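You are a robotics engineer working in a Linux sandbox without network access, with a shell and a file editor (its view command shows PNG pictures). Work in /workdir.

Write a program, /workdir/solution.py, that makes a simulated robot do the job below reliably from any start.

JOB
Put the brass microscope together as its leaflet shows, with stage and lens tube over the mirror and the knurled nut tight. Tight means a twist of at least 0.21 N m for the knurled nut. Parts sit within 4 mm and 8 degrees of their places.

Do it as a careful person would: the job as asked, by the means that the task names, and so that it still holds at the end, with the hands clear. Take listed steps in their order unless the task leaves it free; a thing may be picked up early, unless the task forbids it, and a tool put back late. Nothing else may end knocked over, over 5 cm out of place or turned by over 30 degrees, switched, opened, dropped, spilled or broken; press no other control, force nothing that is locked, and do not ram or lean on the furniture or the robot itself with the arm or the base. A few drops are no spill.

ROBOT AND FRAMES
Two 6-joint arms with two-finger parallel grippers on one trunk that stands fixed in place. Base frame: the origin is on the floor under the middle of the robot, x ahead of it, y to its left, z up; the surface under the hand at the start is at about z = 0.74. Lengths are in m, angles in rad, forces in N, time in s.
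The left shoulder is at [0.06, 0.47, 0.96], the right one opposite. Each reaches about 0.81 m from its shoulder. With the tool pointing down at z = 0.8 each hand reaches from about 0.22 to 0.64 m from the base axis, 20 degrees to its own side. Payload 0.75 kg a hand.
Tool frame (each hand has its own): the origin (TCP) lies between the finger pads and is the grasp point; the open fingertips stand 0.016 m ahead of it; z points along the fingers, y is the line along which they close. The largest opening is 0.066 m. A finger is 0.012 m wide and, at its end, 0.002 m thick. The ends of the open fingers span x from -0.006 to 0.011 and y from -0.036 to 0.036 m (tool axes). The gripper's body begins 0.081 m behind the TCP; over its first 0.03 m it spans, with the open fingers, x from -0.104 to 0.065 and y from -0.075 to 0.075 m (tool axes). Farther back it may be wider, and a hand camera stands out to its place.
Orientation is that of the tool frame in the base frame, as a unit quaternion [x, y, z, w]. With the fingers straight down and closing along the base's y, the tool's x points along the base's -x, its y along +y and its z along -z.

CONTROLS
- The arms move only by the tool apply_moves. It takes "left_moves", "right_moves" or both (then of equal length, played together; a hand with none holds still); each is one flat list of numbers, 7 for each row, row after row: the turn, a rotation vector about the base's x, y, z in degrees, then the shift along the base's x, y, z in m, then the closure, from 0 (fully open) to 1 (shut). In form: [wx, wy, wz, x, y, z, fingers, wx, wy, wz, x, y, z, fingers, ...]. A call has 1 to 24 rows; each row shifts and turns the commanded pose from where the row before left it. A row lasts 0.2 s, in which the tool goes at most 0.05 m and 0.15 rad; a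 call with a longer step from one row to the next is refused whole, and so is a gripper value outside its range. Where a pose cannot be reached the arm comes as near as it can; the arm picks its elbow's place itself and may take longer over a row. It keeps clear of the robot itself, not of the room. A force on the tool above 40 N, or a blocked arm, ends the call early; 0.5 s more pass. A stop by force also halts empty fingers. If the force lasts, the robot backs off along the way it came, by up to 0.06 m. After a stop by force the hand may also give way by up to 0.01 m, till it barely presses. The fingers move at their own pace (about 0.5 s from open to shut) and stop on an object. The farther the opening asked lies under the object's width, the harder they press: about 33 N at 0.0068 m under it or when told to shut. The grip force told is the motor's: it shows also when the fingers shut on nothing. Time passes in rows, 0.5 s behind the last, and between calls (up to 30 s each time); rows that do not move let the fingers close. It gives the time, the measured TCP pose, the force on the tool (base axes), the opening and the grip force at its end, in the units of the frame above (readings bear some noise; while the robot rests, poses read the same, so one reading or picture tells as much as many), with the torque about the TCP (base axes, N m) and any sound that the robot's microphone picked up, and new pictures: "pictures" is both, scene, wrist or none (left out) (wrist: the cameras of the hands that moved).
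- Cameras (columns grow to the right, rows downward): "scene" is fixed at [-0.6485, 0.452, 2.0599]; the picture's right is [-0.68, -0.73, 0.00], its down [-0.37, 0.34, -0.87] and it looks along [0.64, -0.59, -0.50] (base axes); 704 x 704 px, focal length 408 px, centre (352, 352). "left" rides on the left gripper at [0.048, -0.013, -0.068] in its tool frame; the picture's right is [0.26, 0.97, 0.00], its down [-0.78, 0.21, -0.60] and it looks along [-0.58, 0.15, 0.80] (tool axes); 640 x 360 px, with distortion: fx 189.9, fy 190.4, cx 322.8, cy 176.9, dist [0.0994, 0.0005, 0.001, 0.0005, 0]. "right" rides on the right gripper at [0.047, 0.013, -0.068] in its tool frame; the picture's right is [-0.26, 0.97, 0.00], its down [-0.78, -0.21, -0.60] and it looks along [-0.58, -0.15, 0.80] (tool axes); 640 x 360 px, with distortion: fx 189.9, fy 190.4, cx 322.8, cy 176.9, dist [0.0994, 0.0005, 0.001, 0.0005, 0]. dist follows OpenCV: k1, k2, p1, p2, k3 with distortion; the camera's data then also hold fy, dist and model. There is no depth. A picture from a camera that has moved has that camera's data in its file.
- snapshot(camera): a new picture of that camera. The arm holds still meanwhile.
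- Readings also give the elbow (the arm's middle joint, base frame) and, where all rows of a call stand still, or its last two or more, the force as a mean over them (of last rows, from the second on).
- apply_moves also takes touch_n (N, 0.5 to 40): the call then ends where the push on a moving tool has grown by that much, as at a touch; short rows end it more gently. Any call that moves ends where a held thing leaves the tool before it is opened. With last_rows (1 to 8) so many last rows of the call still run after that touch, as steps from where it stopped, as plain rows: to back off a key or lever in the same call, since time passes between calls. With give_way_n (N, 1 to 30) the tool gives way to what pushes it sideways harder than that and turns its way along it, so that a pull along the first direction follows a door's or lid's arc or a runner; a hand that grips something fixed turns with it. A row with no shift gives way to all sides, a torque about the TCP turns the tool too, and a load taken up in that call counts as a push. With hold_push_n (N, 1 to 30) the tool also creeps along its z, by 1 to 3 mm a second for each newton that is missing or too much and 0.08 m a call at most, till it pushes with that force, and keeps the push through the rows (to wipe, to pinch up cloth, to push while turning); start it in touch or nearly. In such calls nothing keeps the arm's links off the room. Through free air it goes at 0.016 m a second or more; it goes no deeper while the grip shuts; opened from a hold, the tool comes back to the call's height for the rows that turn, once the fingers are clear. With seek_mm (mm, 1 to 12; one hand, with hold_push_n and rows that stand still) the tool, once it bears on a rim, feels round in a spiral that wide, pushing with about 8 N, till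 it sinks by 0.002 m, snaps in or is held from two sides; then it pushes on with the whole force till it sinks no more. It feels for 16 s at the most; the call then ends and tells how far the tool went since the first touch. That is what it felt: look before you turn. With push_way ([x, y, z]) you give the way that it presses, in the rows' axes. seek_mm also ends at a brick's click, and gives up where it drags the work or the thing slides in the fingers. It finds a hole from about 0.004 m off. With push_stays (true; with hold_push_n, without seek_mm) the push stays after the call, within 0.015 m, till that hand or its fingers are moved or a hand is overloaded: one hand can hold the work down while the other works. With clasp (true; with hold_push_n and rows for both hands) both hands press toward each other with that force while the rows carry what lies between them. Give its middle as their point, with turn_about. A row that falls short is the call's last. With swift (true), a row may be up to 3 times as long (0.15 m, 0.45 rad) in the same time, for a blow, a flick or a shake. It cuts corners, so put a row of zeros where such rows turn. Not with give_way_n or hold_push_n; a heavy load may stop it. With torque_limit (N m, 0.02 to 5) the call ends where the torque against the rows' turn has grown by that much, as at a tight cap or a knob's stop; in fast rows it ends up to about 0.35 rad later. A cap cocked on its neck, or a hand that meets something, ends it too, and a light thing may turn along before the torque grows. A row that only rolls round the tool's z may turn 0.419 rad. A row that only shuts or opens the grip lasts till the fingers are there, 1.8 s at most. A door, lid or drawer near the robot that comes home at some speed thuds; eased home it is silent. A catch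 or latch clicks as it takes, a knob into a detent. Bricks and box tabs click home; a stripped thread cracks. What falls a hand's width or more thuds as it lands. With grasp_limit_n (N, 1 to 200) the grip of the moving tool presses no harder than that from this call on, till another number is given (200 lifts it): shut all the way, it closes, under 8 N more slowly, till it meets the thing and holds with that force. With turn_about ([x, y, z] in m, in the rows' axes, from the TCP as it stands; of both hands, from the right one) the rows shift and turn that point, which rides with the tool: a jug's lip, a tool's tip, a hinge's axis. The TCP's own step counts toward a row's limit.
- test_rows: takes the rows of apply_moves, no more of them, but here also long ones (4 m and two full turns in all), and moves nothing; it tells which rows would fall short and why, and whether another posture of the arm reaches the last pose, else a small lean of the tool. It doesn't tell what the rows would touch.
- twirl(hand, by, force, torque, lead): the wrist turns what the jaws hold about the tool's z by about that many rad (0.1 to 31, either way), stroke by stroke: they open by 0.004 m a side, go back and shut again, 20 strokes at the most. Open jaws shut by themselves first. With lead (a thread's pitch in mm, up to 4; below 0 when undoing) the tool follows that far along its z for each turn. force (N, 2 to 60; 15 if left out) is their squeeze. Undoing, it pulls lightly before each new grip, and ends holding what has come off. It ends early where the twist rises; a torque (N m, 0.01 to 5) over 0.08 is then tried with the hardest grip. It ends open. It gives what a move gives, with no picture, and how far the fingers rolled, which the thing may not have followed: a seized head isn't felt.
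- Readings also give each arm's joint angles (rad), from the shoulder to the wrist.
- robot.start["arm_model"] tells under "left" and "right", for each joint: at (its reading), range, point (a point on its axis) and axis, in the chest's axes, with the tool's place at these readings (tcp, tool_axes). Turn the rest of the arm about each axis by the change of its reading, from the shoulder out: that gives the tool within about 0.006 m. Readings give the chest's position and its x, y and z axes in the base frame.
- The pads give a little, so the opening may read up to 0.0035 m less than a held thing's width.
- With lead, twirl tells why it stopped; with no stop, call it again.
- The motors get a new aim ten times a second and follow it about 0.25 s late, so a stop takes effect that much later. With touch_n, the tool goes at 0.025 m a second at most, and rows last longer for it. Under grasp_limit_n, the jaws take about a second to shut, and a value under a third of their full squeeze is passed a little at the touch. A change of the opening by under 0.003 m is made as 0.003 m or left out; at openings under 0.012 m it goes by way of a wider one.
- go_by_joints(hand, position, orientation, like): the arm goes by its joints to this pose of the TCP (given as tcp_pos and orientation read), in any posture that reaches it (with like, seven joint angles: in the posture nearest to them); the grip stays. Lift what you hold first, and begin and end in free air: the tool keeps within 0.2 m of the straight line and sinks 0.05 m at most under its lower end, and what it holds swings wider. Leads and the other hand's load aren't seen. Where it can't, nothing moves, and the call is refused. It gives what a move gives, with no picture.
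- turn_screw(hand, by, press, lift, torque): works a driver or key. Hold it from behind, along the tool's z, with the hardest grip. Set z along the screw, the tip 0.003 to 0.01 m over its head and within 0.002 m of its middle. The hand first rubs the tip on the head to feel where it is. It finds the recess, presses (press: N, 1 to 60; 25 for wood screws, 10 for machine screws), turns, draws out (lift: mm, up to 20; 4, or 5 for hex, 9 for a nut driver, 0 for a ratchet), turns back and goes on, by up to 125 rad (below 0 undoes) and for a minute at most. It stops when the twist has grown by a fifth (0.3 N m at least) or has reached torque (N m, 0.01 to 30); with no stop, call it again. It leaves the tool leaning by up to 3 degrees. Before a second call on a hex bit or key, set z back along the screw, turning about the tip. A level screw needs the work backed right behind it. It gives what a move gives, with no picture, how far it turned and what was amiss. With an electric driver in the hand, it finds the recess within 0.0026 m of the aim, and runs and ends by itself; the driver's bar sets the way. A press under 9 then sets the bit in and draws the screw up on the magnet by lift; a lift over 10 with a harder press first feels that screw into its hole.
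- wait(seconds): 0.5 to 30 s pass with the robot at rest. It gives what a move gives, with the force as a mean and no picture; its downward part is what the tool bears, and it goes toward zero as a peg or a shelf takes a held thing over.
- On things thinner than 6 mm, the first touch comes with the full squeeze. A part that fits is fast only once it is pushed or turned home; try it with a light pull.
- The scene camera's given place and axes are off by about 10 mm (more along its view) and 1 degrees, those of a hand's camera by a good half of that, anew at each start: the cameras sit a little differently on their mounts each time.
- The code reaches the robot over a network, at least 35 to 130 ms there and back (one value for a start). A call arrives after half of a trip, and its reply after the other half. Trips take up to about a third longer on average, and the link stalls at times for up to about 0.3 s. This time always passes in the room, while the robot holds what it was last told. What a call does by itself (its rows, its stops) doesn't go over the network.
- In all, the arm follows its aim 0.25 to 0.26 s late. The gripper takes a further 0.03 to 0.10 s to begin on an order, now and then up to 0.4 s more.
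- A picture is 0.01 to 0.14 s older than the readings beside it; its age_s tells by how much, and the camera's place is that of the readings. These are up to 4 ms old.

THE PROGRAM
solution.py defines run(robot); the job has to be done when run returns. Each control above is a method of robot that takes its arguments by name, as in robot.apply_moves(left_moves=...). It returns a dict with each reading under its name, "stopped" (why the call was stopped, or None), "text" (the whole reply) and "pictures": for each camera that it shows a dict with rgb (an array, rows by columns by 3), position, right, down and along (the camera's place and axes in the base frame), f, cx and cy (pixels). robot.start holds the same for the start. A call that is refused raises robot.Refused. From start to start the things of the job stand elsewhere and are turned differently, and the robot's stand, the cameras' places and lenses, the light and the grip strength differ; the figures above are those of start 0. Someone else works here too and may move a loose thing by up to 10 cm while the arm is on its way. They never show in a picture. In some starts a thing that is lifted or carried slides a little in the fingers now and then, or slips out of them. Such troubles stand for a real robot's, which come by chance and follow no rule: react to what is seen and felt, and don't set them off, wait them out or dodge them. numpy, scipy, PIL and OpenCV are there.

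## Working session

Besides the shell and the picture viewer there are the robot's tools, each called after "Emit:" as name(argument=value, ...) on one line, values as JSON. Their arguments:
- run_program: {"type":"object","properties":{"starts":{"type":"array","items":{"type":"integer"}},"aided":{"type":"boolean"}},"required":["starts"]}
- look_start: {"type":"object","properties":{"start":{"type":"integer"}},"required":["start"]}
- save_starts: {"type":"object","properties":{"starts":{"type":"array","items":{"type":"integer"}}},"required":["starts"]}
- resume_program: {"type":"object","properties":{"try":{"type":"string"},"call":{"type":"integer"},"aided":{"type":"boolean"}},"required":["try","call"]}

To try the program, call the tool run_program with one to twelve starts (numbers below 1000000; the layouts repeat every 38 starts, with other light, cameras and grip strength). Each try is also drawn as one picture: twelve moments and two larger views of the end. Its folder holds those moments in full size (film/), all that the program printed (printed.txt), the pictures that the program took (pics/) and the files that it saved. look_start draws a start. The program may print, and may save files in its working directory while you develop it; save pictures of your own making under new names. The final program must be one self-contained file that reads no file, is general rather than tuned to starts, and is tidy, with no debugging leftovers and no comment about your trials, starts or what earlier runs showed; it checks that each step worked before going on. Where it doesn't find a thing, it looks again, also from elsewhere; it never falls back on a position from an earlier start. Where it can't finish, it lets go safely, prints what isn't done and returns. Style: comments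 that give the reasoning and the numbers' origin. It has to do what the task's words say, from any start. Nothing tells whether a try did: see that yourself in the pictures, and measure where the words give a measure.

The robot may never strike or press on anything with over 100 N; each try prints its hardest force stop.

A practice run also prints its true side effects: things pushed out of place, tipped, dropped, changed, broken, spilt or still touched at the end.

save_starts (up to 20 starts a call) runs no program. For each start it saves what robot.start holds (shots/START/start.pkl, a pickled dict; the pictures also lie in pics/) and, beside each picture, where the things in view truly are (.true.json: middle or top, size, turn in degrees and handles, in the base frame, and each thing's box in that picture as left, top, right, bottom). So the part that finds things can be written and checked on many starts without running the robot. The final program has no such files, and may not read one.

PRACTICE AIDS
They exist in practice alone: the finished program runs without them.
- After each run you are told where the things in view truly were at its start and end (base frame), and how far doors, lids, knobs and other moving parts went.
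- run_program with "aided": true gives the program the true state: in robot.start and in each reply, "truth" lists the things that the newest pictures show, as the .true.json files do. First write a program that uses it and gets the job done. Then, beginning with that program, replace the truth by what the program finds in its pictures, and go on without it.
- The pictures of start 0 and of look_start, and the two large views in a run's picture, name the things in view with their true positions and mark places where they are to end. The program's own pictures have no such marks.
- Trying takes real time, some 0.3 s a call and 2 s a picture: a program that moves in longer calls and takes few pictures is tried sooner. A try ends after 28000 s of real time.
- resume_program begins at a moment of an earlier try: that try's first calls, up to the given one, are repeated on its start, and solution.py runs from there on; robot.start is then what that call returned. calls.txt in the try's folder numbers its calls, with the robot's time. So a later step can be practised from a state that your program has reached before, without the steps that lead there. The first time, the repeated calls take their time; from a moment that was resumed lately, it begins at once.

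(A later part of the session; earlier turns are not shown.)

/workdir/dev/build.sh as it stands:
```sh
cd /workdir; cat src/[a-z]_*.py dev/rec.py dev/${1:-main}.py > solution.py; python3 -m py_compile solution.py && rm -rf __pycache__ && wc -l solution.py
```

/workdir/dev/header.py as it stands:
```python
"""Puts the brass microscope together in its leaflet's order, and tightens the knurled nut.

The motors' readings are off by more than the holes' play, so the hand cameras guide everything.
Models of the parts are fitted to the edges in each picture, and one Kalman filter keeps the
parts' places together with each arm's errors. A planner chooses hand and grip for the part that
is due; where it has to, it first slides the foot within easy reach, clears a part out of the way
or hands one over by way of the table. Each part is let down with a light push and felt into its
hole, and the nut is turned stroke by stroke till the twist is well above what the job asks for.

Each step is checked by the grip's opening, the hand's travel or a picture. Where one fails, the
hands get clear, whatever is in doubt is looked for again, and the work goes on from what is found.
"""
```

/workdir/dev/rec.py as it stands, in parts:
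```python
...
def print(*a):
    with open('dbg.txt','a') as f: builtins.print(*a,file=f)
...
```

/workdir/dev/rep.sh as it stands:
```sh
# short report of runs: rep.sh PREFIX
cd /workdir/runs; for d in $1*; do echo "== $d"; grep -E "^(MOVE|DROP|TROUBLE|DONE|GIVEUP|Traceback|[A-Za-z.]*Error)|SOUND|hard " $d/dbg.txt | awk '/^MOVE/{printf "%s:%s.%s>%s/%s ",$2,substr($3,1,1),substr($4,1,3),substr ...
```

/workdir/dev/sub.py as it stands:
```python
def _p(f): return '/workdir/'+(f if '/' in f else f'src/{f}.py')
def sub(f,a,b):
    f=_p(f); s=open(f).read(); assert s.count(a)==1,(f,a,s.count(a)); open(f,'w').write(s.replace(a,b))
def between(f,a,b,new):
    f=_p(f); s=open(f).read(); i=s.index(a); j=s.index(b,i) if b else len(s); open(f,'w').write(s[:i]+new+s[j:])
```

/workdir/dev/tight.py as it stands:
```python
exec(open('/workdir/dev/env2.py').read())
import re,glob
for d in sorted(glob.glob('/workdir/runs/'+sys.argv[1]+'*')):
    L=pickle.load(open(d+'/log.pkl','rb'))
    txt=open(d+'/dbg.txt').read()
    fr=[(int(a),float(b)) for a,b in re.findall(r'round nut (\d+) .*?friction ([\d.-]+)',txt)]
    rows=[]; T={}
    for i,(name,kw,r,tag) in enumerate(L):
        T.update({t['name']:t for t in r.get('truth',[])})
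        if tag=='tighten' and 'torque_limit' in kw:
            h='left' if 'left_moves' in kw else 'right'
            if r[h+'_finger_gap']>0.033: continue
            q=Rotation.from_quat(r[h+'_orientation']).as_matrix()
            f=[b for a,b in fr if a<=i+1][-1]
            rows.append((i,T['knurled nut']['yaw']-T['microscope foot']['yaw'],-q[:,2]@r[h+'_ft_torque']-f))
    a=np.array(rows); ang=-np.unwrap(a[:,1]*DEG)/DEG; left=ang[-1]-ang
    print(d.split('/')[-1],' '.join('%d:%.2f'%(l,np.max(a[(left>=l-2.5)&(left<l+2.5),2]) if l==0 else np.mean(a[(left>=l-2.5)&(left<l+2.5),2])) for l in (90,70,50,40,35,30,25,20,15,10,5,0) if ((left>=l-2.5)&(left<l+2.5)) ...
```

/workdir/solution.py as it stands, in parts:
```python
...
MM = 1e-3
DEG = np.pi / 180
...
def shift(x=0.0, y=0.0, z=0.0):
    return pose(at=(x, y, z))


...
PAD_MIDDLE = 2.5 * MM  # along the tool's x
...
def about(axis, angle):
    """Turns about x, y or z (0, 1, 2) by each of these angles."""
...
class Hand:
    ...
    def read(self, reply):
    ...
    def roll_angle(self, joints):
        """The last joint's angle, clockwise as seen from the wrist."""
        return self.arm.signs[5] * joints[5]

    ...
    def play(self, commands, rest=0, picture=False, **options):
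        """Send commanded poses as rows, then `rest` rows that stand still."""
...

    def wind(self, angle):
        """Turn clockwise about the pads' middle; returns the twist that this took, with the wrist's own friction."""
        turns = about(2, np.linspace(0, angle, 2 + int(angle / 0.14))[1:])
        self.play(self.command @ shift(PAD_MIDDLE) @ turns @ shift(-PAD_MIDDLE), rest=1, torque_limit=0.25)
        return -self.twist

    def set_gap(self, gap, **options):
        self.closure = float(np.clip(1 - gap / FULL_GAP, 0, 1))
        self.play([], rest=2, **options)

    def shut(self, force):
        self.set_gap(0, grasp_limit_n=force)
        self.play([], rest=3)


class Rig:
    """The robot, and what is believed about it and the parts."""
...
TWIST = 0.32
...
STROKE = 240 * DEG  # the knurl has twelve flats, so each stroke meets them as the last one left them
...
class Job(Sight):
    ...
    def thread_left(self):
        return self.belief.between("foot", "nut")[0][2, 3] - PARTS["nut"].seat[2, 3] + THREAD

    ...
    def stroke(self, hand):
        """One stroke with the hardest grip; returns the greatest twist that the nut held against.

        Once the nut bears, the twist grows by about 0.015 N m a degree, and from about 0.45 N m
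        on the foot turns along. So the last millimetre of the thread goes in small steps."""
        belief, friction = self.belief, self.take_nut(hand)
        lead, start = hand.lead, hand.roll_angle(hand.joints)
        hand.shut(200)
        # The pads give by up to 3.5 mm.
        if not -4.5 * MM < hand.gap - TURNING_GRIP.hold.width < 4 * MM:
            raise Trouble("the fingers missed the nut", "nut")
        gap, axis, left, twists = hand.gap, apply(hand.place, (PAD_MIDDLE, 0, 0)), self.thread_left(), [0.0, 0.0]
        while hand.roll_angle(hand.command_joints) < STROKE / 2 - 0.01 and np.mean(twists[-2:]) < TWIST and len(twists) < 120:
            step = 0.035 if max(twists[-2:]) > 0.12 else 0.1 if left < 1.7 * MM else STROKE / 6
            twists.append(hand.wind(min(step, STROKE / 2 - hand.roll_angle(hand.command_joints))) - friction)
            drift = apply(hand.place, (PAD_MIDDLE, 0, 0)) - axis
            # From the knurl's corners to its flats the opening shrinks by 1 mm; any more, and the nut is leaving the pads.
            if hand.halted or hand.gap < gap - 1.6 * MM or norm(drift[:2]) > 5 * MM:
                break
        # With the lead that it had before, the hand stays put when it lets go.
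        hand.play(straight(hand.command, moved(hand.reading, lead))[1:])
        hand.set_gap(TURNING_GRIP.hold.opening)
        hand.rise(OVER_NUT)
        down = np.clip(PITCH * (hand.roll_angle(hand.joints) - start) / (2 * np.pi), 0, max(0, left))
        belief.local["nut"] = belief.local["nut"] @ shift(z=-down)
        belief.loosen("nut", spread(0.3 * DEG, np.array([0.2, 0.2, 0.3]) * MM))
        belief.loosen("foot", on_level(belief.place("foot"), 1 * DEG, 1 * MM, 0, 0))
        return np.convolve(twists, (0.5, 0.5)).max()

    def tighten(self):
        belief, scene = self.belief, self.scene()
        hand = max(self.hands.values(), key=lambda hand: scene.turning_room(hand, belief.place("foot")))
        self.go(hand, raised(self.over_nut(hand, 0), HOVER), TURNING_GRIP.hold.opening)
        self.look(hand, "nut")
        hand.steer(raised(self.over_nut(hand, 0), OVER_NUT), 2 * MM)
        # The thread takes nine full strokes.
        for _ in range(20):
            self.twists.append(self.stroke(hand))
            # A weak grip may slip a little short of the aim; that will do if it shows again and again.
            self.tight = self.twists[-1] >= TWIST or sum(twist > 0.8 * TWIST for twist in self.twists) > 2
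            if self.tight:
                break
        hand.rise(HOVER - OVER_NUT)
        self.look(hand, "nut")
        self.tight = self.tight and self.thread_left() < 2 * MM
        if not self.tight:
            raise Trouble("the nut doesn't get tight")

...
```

View /workdir/runs/042_start12686/film.png

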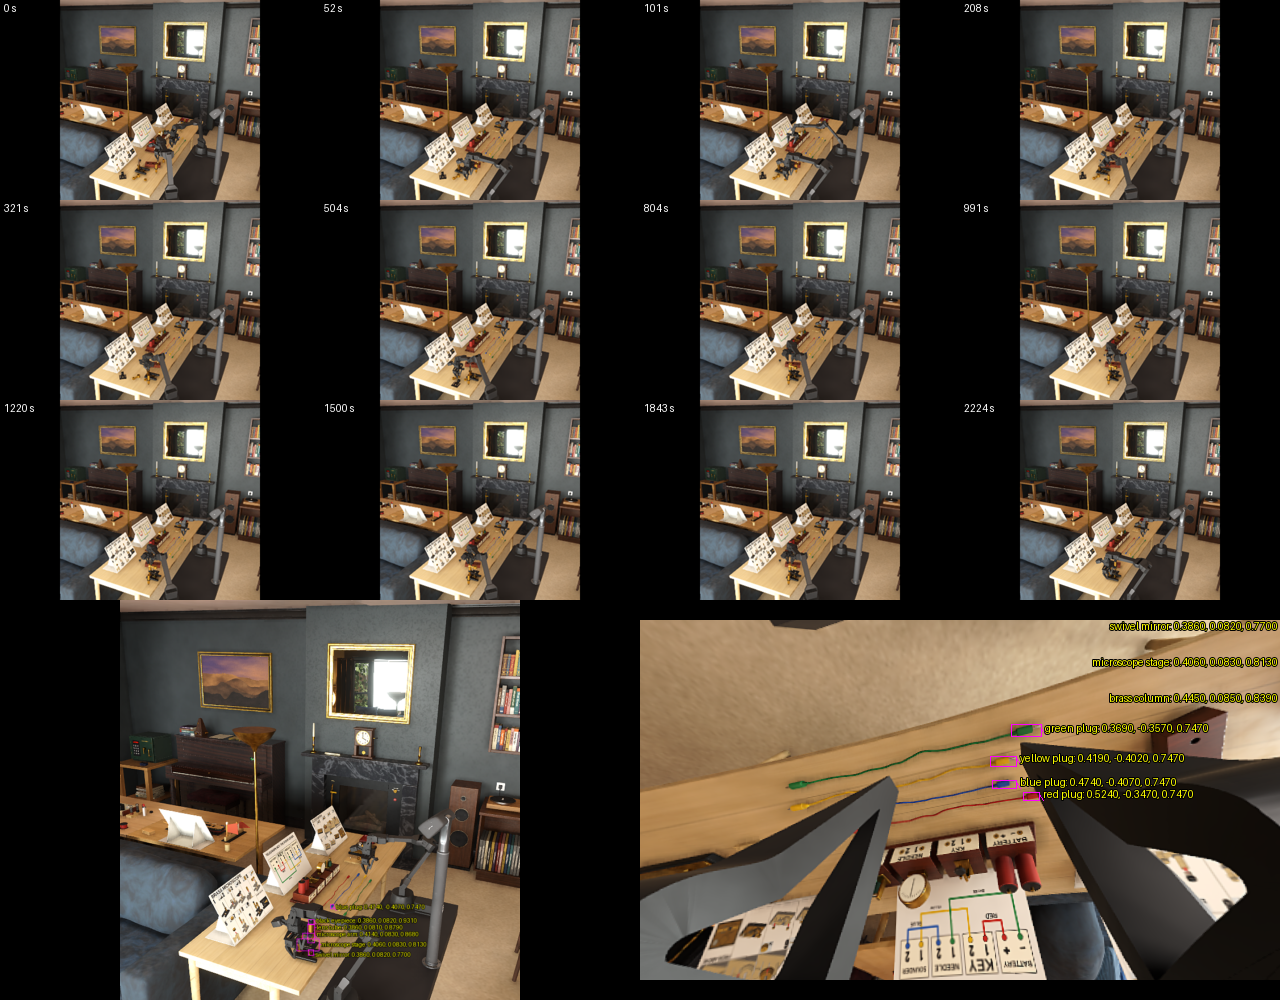

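```bash
cd /workdir; cmp solution.py dev/final_v2.py && echo same; ls runs/042_start12686; ls runs/042_start12686/pics | grep png | tr '\n' ' ' | sed 's/\.png//g; s/_left/l/g; s/_right/r/g'; echo; head -3 runs/042_start12686/calls.txt
```

```text
same
calls.txt
film
film.png
pics
printed.txt
solution.py
000l 000r 000_scene 001l 007l 011l 014l 016l 020l 023l 026l 027r 033r 036r 038r 043r 046r 050r 054r 057r 061l 067l 072l 079l 082l 097l 1002l 100l 1023l 1030l 1052l 1055l 1071l 1074l 1099l 109l 1103l 1121l 1124l 1144l 1150l 1167l 1169l 1179l 1183l 1200l 1205l 120l 1221l 1225l 1243l 1246l 124l 1262l 1265l 1281l 1284l 1300l 1304l 1320l 1324l 1342l 1345l 135l 1364l 1367l 1384l 1387l 138l 1403l 1406l 1422l 1425l 1441l 1444l 1460l 1464l 1480l 1483l 148l 1501l 1512l 1528l 1531l 1547l 1551l 1569l 1574l 1584l 1597l 1601l 1621l 1624l 162l 1641l 1644l 1660l 1664l 166l 1682l 1685l 169l 1701l 1704l 1720l 1722l 1728l 172l 1735l 1741l 1743l 1746l 1759l 1782l 1785r 1788r 1794r 1800r 1803r 1806r 1822r 1827l 1829l 1831l 1834l 1836l 1838l 183l 1842r 1845r 1847r 186l 195l 208l 211l 215l 218l 229l 231l 233l 235l 238l 240l 242l 246r 251r 261r 268r 271r 275r 292r 298l 304l 313l 319l 322l 335l 337l 343l 353l 359l 363l 367l 401l 405r 410r 416r 422r 424r 431r 461r 465l 471l 479l 485l 487l 491l 504l 516l 518l 523l 529l 535l 539l 546l 561l 563l 574l 580l 603l 608l 639l 646l 668l 676l 703l 706l 728l 738l 761l 768l 799l 806l 829l 838l 900l 911l 928l 932l 948l 956l 978l 982l 999l 
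1 0.8 s apply_moves
2 5.0 s apply_moves
3 10.4 s apply_moves
```

```bash
cd /workdir; python3 - <<'EOF'
import cv2,numpy as np
ids=[799,829,838,900,911,928,932,956,1002,1103,1183,1284,1367,1444,1483,1501,1531,1601,1664,1704]
ims=[]
for i in ids:
    im=cv2.imread(f'runs/042_start12686/pics/{i:03d}_left.png')[40:300,170:470].copy(); cv2.putText(im,str(i),(4,16),0,0.55,(0,255,255),1); ims.append(im)
cv2.imwrite('/workdir/dev/m12686.png',np.vstack([np.hstack(ims[k:k+5]) for k in range(0,20,5)]))
EOF
```

```text
(no output)
```

View /workdir/dev/m12686.png

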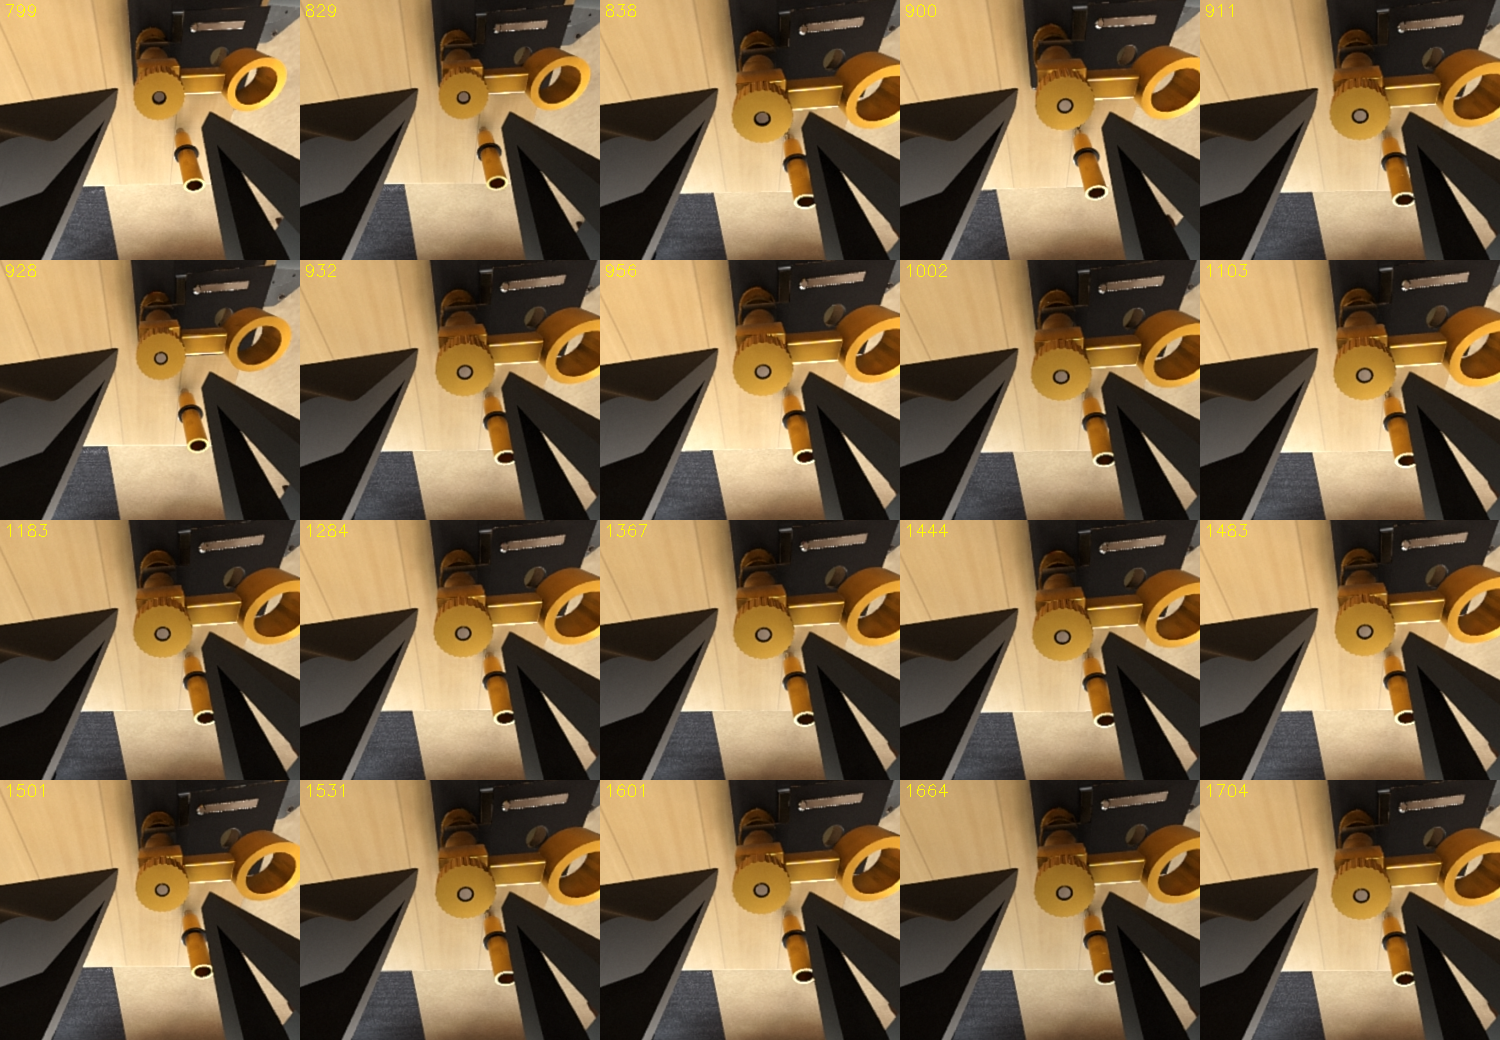

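```bash
cd /workdir; sh dev/build.sh
```

```text
2622 solution.py
```

Emit:
run_program(starts=[12686], aided=true)

```text
start 12686: the program ran to its end; ended at 1381 s after 996 calls; force stops 0; side effects: none; picture: runs/043_start12686/film.png
truly, at the start (base frame, m): swivel mirror middle [0.449, -0.12, 0.784], turned -56.0 degrees; microscope stage middle [0.703, 0.198, 0.749], turned -143.0 degrees; brass column middle [0.426, -0.225, 0.757], turned 118.0 degrees; microscope arm middle [0.563, 0.16, 0.752], turned -22.0 degrees; lens tube middle [0.412, 0.004, 0.795], turned 69.0 degrees; black eyepiece middle [0.666, -0.102, 0.756], turned -66.0 degrees; knurled nut middle [0.458, 0.161, 0.747], turned -120.0 degrees; microscope foot middle [0.563, 0.035, 0.814], turned -90.0 degrees; optics block middle [0.502, -0.102, 0.757], turned -71.0 degrees; green plug middle [0.369, -0.357, 0.747], turned 0.0 degrees
truly, at the end (base frame, m): swivel mirror middle [0.392, 0.078, 0.77], turned -82.0 degrees; microscope stage middle [0.412, 0.081, 0.813], turned -82.0 degrees; brass column middle [0.451, 0.087, 0.839], turned 100.0 degrees; microscope arm middle [0.42, 0.082, 0.868], turned -82.0 degrees; lens tube middle [0.393, 0.078, 0.879], turned 64.0 degrees; black eyepiece middle [0.393, 0.078, 0.931], turned -77.0 degrees; knurled nut middle [0.452, 0.087, 0.881], turned 160.0 degrees; green plug middle [0.369, -0.357, 0.747], turned 0.0 degrees; yellow plug middle [0.419, -0.402, 0.747], turned 0.0 degrees; blue plug middle [0.474, -0.407, 0.747], turned 0.0 degrees; red plug middle [0.524, -0.347, 0.747], turned 0.0 degrees
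DONE 995
```

```bash
cd /workdir; cp dev/final_v2.py solution.py; sh dev/rep.sh 043; grep "stroke\|round nut" runs/043_start12686/dbg.txt | cut -c1-230 | tail -14; export OMP_NUM_THREADS=1 OPENBLAS_NUM_THREADS=1; python3 dev/tight.py 043; sed -n '895,965p' runs/042_start12686/calls.txt | awk '{printf "%s:%.1f ",$1,$2-p; p=$2}'; echo; cat runs/042_start12686/pics/956_left.json | head -c 900
```

```text
== 043_start12686
42:l.tub>t/10 78:l.foo>t/50 105:l.foo>t/45 150:l.nut>t/10 186:l.foo>t/5 217:r.mir>s/25 262:l.sta>t/30 301:l.sta>s/20 359:r.col>s/40 427:l.arm>s/0 483:l.nut>s/5 876:l.tub>s/0 926:r.eye>s/40 
  DONE 995 cpu 74.55514369699999
   round nut 647 [-0.44  1.11 -1.29] left 5.6 friction 0.05 [nut [0.452, 0.087, 0.886] -179 t0] [foot [0.41, 0.081, 0.814] -82 t0]
      stroke 655 turned 240 [ 0.02  0.03  0.    0.06 -0.02  0.01] gap 28.5>28.5 drift [-0.05 -0.67  0.23] [nut [0.452, 0.087, 0.886] -60 t0] [foot [0.41, 0.081, 0.814] -82 t0]
   round nut 675 [-0.33 -0.75  0.82] left 4.8 friction 0.03 [nut [0.452, 0.087, 0.886] -60 t0] [foot [0.41, 0.081, 0.814] -82 t0]
      stroke 683 turned 240 [ 0.05  0.05  0.06  0.01  0.06 -0.  ] gap 28.5>28.5 drift [ 1.57  1.16 -1.36] [nut [0.452, 0.087, 0.885] 60 t0] [foot [0.41, 0.081, 0.814] -82 t0]
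   round nut 704 [-0.02 -1.02 -1.07] left 4.0 friction 0.05 [nut [0.452, 0.087, 0.885] 60 t0] [foot [0.41, 0.081, 0.814] -82 t0]
      stroke 712 turned 240 [0.01 0.03 0.   0.05 0.04 0.06] gap 28.3>28.3 drift [ 2.46  2.2  -0.81] [nut [0.452, 0.087, 0.884] -179 t0] [foot [0.41, 0.081, 0.814] -82 t0]
   round nut 737 [-0.37 -0.95 -2.82] left 3.2 friction 0.05 [nut [0.452, 0.087, 0.884] -180 t0] [foot [0.41, 0.081, 0.814] -82 t0]
      stroke 745 turned 240 [0.08 0.06 0.01 0.03 0.05 0.06] gap 28.5>28.5 drift [ 1.51  1.55 -0.39] [nut [0.452, 0.087, 0.883] -59 t0] [foot [0.41, 0.081, 0.814] -82 t0]
   round nut 764 [ 0.08 -1.04 -0.92] left 2.3 friction 0.05 [nut [0.452, 0.087, 0.883] -60 t0] [foot [0.41, 0.081, 0.814] -82 t0]
      stroke 772 turned 240 [-0.01  0.03 -0.01  0.02  0.04  0.07] gap 28.3>28.3 drift [ 2.54  1.99 -0.82] [nut [0.452, 0.087, 0.882] 60 t0] [foot [0.41, 0.081, 0.814] -82 t0]
   round nut 791 [-0.61 -0.65 -0.13] left 1.4 friction 0.07 [nut [0.452, 0.087, 0.882] 60 t0] [foot [0.41, 0.081, 0.814] -82 t0]
      stroke 835 turned 240 [-0.    0.01 -0.02 -0.02  0.03  0.05  0.02  0.    0.05  0.02  0.08  0.05] gap 28.5>28.5 drift [ 2.05  0.91 -1.36] [nut [0.452, 0.087, 0.881] -180 t0] [foot [0.41, 0.081, 0.814] -82 t0]
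   round nut 854 [-0.14 -0.61  0.8 ] left 0.3 friction 0.05 [nut [0.452, 0.087, 0.881] 180 t0] [foot [0.41, 0.081, 0.814] -82 t0]
      stroke 866 turned 23 [0.17 0.18 0.23 0.2  0.22 0.27 0.3  0.33 0.29 0.36] gap 28.3>28.5 drift [-0.5  -0.45  0.14] [nut [0.452, 0.087, 0.881] 160 t0] [foot [0.41, 0.081, 0.814] -82 t0]
043_start12686 90:0.00 70:-0.02 50:0.02 40:0.00 35:0.05 30:0.01 25:0.08 20:0.05 15:0.18 10:0.22 5:0.26 0:0.36
895:1208.3 896:0.8 897:1.6 898:1.4 899:0.7 900:0.8 901:1.3 902:0.8 903:0.7 904:0.8 905:0.8 906:0.8 907:1.1 908:1.2 909:1.1 910:0.8 911:2.0 912:1.4 913:0.8 914:0.9 915:1.0 916:1.0 917:0.9 918:1.0 919:1.0 920:1.0 921:0.7 922:1.9 923:0.7 924:1.4 925:0.8 926:1.9 927:0.7 928:1.2 929:1.2 930:1.0 931:0.8 932:1.6 933:1.4 934:0.9 935:1.0 936:1.0 937:1.0 938:0.9 939:1.0 940:1.0 941:1.0 942:0.7 943:1.9 944:1.0 945:0.8 946:1.3 947:0.7 948:0.8 949:0.8 950:1.4 951:0.7 952:1.2 953:1.2 954:1.1 955:0.7 956:1.2 957:1.4 958:1.4 959:0.9 960:1.0 961:1.0 962:0.9 963:1.0 964:1.0 965:1.0 
{"position": [0.4468, 0.0377, 0.9709], "right": [-0.9999, 0.0102, 0.0103], "down": [0.0144, 0.7969, 0.6039], "along": [-0.002, 0.604, -0.7971], "f": 189.9, "cx": 322.8, "cy": 176.9, "fy": 190.4, "dist": [0.0994, 0.0005, 0.001, 0.0005, 0], "model": "radial", "age_s": 0.129}
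```

```bash
cd /workdir; cat > dev/probe.py <<'EOF'


def run(robot):
    rig = Rig(robot); hand = rig.hands["left"]; hand.closure = 1.0
    print('start gap %.1f twist %.2f roll %.1f' % (hand.gap * 1000, -hand.twist, hand.roll_angle(hand.joints) / DEG))
    for step in (0.1, 0.035, 0.035, 0.035, 0.035, 0.035):
        turns = about(2, np.linspace(0, step, 2 + int(step / 0.14))[1:])
        r = hand.play(hand.command @ shift(PAD_MIDDLE) @ turns @ shift(-PAD_MIDDLE), rest=1, torque_limit=0.25)
        T = {t['name']: t['yaw'] for t in r.get('truth', [])}
        print(step, 'gap %.1f twist %.2f roll %.1f' % (hand.gap * 1000, -hand.twist, hand.roll_angle(hand.joints) / DEG), r['stopped'], r.get('sound'), T.get('knurled nut'), T.get('microscope foot'))
EOF
cat dev/final_v2.py dev/probe.py > solution.py
```

```text
(no output)
```

Emit:
resume_program(try="042_start12686", call=929, aided=true)

```text
start 12686: the program ran to its end; ended at 1251 s after 6 calls; force stops 0; side effects: ms nut is still touched; picture: runs/044_start12686/film.png
truly, at the start (base frame, m): swivel mirror middle [0.449, -0.12, 0.784], turned -56.0 degrees; microscope stage middle [0.703, 0.198, 0.749], turned -143.0 degrees; brass column middle [0.426, -0.225, 0.757], turned 118.0 degrees; microscope arm middle [0.563, 0.16, 0.752], turned -22.0 degrees; lens tube middle [0.412, 0.004, 0.795], turned 69.0 degrees; black eyepiece middle [0.666, -0.102, 0.756], turned -66.0 degrees; knurled nut middle [0.458, 0.161, 0.747], turned -120.0 degrees; microscope foot middle [0.563, 0.035, 0.814], turned -90.0 degrees; optics block middle [0.502, -0.102, 0.757], turned -71.0 degrees; green plug middle [0.369, -0.357, 0.747], turned 0.0 degrees
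truly, at the end (base frame, m): swivel mirror middle [0.386, 0.081, 0.77], turned -89.0 degrees; microscope stage middle [0.406, 0.082, 0.813], turned -87.0 degrees; brass column middle [0.445, 0.084, 0.839], turned 117.0 degrees; microscope arm middle [0.414, 0.082, 0.868], turned -87.0 degrees; lens tube middle [0.398, 0.207, 0.795], turned 78.0 degrees; black eyepiece middle [0.666, -0.102, 0.756], turned -66.0 degrees; knurled nut middle [0.445, 0.084, 0.881], turned 55.0 degrees; microscope foot middle [0.403, 0.082, 0.814], turned -87.0 degrees; optics block middle [0.503, -0.102, 0.757], turned -71.0 degrees; green plug middle [0.369, -0.357, 0.747], turned 0.0 degrees; yellow plug middle [0.419, -0.402, 0.747], turned 0.0 degrees; blue plug middle [0.474, -0.407, 0.747], turned 0.0 degrees; red plug middle [0.524, -0.347, 0.747], turned 0.0 degrees; microscope leaflet middle [0.878, -0.027, 0.873], turned -89.0 degrees
start gap 28.5 twist -0.07 roll -119.5
0.1 gap 28.3 twist -0.37 roll -115.6 stopped in row 2 (left hand): the torque grew by the amount asked; the commanded pose is now the measured one None 55.0 -87.0
0.035 gap 28.3 twist 0.03 roll -115.3 stopped in row 2 (left hand): the torque grew by the amount asked; the commanded pose is now the measured one None 55.0 -87.0
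0.035 gap 28.3 twist -0.25 roll -114.4 stopped in row 2 (left hand): the torque grew by the amount asked; the commanded pose is now the measured one None 55.0 -87.0
0.035 gap 28.3 twist 0.00 roll -113.8 stopped in row 2 (left hand): the torque grew by the amount asked; the commanded pose is now the measured one None 55.0 -87.0
0.035 gap 28.3 twist 0.00 roll -113.2 stopped in row 2 (left hand): the torque grew by the amount asked; the commanded pose is now the measured one None 55.0 -87.0
0.035 gap 28.3 twist 0.02 roll -112.7 stopped in row 2 (left hand): the torque grew by the amount asked; the commanded pose is now the measured one None 55.0 -87.0
```

```bash
cd /workdir; export OMP_NUM_THREADS=1 OPENBLAS_NUM_THREADS=1; cp dev/final_v2.py solution.py; python3 - <<'EOF'
exec(open('dev/sub.py').read())
between('g_hand',"    def wind(self, angle):","    def set_gap(",'''    def wind(self, angle):
        """Turn clockwise about the pads' middle; returns the twist that this took, with the wrist's own friction.

        A stop on torque takes the twist off before it can be read, so only turns of several rows have one."""
        turns = about(2, np.linspace(0, angle, 2 + int(angle / 0.14))[1:])
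        limit = {"torque_limit": 0.25} if len(turns) > 1 else {}
        self.play(self.command @ shift(PAD_MIDDLE) @ turns @ shift(-PAD_MIDDLE), rest=1, **limit)
        return -self.twist

''')
sub('k_job',"""        while hand.roll_angle(hand.command_joints) < STROKE / 2 - 0.01 and np.mean(twists[-2:]) < TWIST and len(twists) < 120:
            step = 0.035 if max(twists[-2:]) > 0.12 else 0.1 if left < 1.7 * MM else STROKE / 6
            twists.append(hand.wind(min(step, STROKE / 2 - hand.roll_angle(hand.command_joints))) - friction)
""","""        near_end = left < 1.7 * MM
        while hand.roll_angle(hand.command_joints) < STROKE / 2 - 0.01 and np.mean(twists[-2:]) < TWIST and len(twists) < 120:
            step = 0.035 if max(twists[-2:]) > 0.12 else 0.1 if near_end else STROKE / 6
            twists.append(hand.wind(min(step, STROKE / 2 - hand.roll_angle(hand.command_joints))) - friction)
            near_end = near_end or hand.halted
""")
sub('k_job',"if hand.halted or hand.gap < gap - 1.6 * MM or","if hand.gap < gap - 1.6 * MM or")
sub('k_job',"""        self.tight = self.tight and self.thread_left() < 2 * MM
""","""        # A nut that binds higher up isn't within the job's 4 mm, and clamps nothing.
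        self.tight = self.tight and self.thread_left() < 3 * MM
""")
EOF
sed -i "s/if tag=='tighten' and 'torque_limit' in kw:/if tag=='tighten' and 'grasp_limit_n' not in kw and kw.get('left_moves',kw.get('right_moves',[0]*7))[2]<-1:/" dev/tight.py
sh dev/final.sh; cat > dev/probe.py <<'EOF'


def run(robot):
    rig = Rig(robot); hand = rig.hands["left"]; hand.closure = 1.0
    print('start gap %.1f twist %.2f roll %.1f' % (hand.gap * 1000, -hand.twist, hand.roll_angle(hand.joints) / DEG))
    call = rig.call
    def spy(name, **kw):
        r = call(name, **kw); rig.r = r; return r
    rig.call = spy
    def wind(step):
        t = hand.wind(step); r = rig.r
        T = {t['name']: t['yaw'] for t in r.get('truth', [])}
        print('%.3f' % step, 'gap %.1f twist %.2f roll %.1f' % (hand.gap * 1000, t, hand.roll_angle(hand.joints) / DEG), bool(r['stopped']), r.get('sound'), T.get('knurled nut'), T.get('microscope foot'))
    def regrip():
        hand.play([hand.reading]); hand.set_gap(45 * MM); hand.shut(200); print('regrip')
    for step in (0.1, 0.035, 0.035): wind(step)
    regrip()
    for step in (STROKE / 6, 0.1, 0.035, 0.035, 0.035): wind(step)
    hand.play([hand.reading]); hand.set_gap(45 * MM)
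EOF
cp solution.py dev/final_v3.py; cat dev/final_v3.py dev/probe.py > solution.py
```

```text
2567 solution.py
used once: ['run']
undefined: []
attributes never read: []
longest lines [126, 126, 126, 126, 127] 0
```

Emit:
resume_program(try="042_start12686", call=929, aided=true)

```text
start 12686: the program ran to its end; ended at 1260 s after 14 calls; force stops 0; side effects: none; picture: runs/045_start12686/film.png
truly, at the start (base frame, m): swivel mirror middle [0.449, -0.12, 0.784], turned -56.0 degrees; microscope stage middle [0.703, 0.198, 0.749], turned -143.0 degrees; brass column middle [0.426, -0.225, 0.757], turned 118.0 degrees; microscope arm middle [0.563, 0.16, 0.752], turned -22.0 degrees; lens tube middle [0.412, 0.004, 0.795], turned 69.0 degrees; black eyepiece middle [0.666, -0.102, 0.756], turned -66.0 degrees; knurled nut middle [0.458, 0.161, 0.747], turned -120.0 degrees; microscope foot middle [0.563, 0.035, 0.814], turned -90.0 degrees; optics block middle [0.502, -0.102, 0.757], turned -71.0 degrees; green plug middle [0.369, -0.357, 0.747], turned 0.0 degrees
truly, at the end (base frame, m): swivel mirror middle [0.386, 0.081, 0.77], turned -89.0 degrees; microscope stage middle [0.406, 0.082, 0.813], turned -87.0 degrees; brass column middle [0.445, 0.084, 0.839], turned 117.0 degrees; microscope arm middle [0.414, 0.082, 0.868], turned -87.0 degrees; lens tube middle [0.398, 0.207, 0.795], turned 78.0 degrees; black eyepiece middle [0.666, -0.102, 0.756], turned -66.0 degrees; knurled nut middle [0.445, 0.084, 0.881], turned 49.0 degrees; microscope foot middle [0.403, 0.082, 0.814], turned -87.0 degrees; optics block middle [0.503, -0.102, 0.757], turned -71.0 degrees; green plug middle [0.369, -0.357, 0.747],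 turned 0.0 degrees; yellow plug middle [0.419, -0.402, 0.747], turned 0.0 degrees; blue plug middle [0.474, -0.407, 0.747], turned 0.0 degrees; microscope leaflet middle [0.878, -0.027, 0.873], turned -89.0 degrees
start gap 28.5 twist -0.07 roll -119.5
0.100 gap 28.3 twist 0.38 roll -115.0 False None 55.0 -87.0
0.035 gap 28.3 twist 0.42 roll -112.9 False None 54.0 -87.0
0.035 gap 28.3 twist 0.43 roll -110.8 False None 53.0 -87.0
regrip
0.698 gap 28.5 twist -0.20 roll -107.8 True None 50.0 -87.0
0.100 gap 28.5 twist 0.39 roll -103.9 False None 50.0 -87.0
0.035 gap 28.5 twist 0.36 roll -101.8 False None 50.0 -87.0
0.035 gap 28.5 twist 0.31 roll -99.7 False None 49.0 -87.0
0.035 gap 28.5 twist 0.26 roll -97.7 False None 49.0 -87.0
```

```bash
cd /workdir; sh dev/final.sh; cmp solution.py dev/final_v3.py && echo same; wc -l solution.py; ls
```

```text
2567 solution.py
used once: ['run']
undefined: []
attributes never read: []
longest lines [126, 126, 126, 126, 127] 0
same
2567 solution.py
dev
pics
runs
shots
solution.py
src
start0
```

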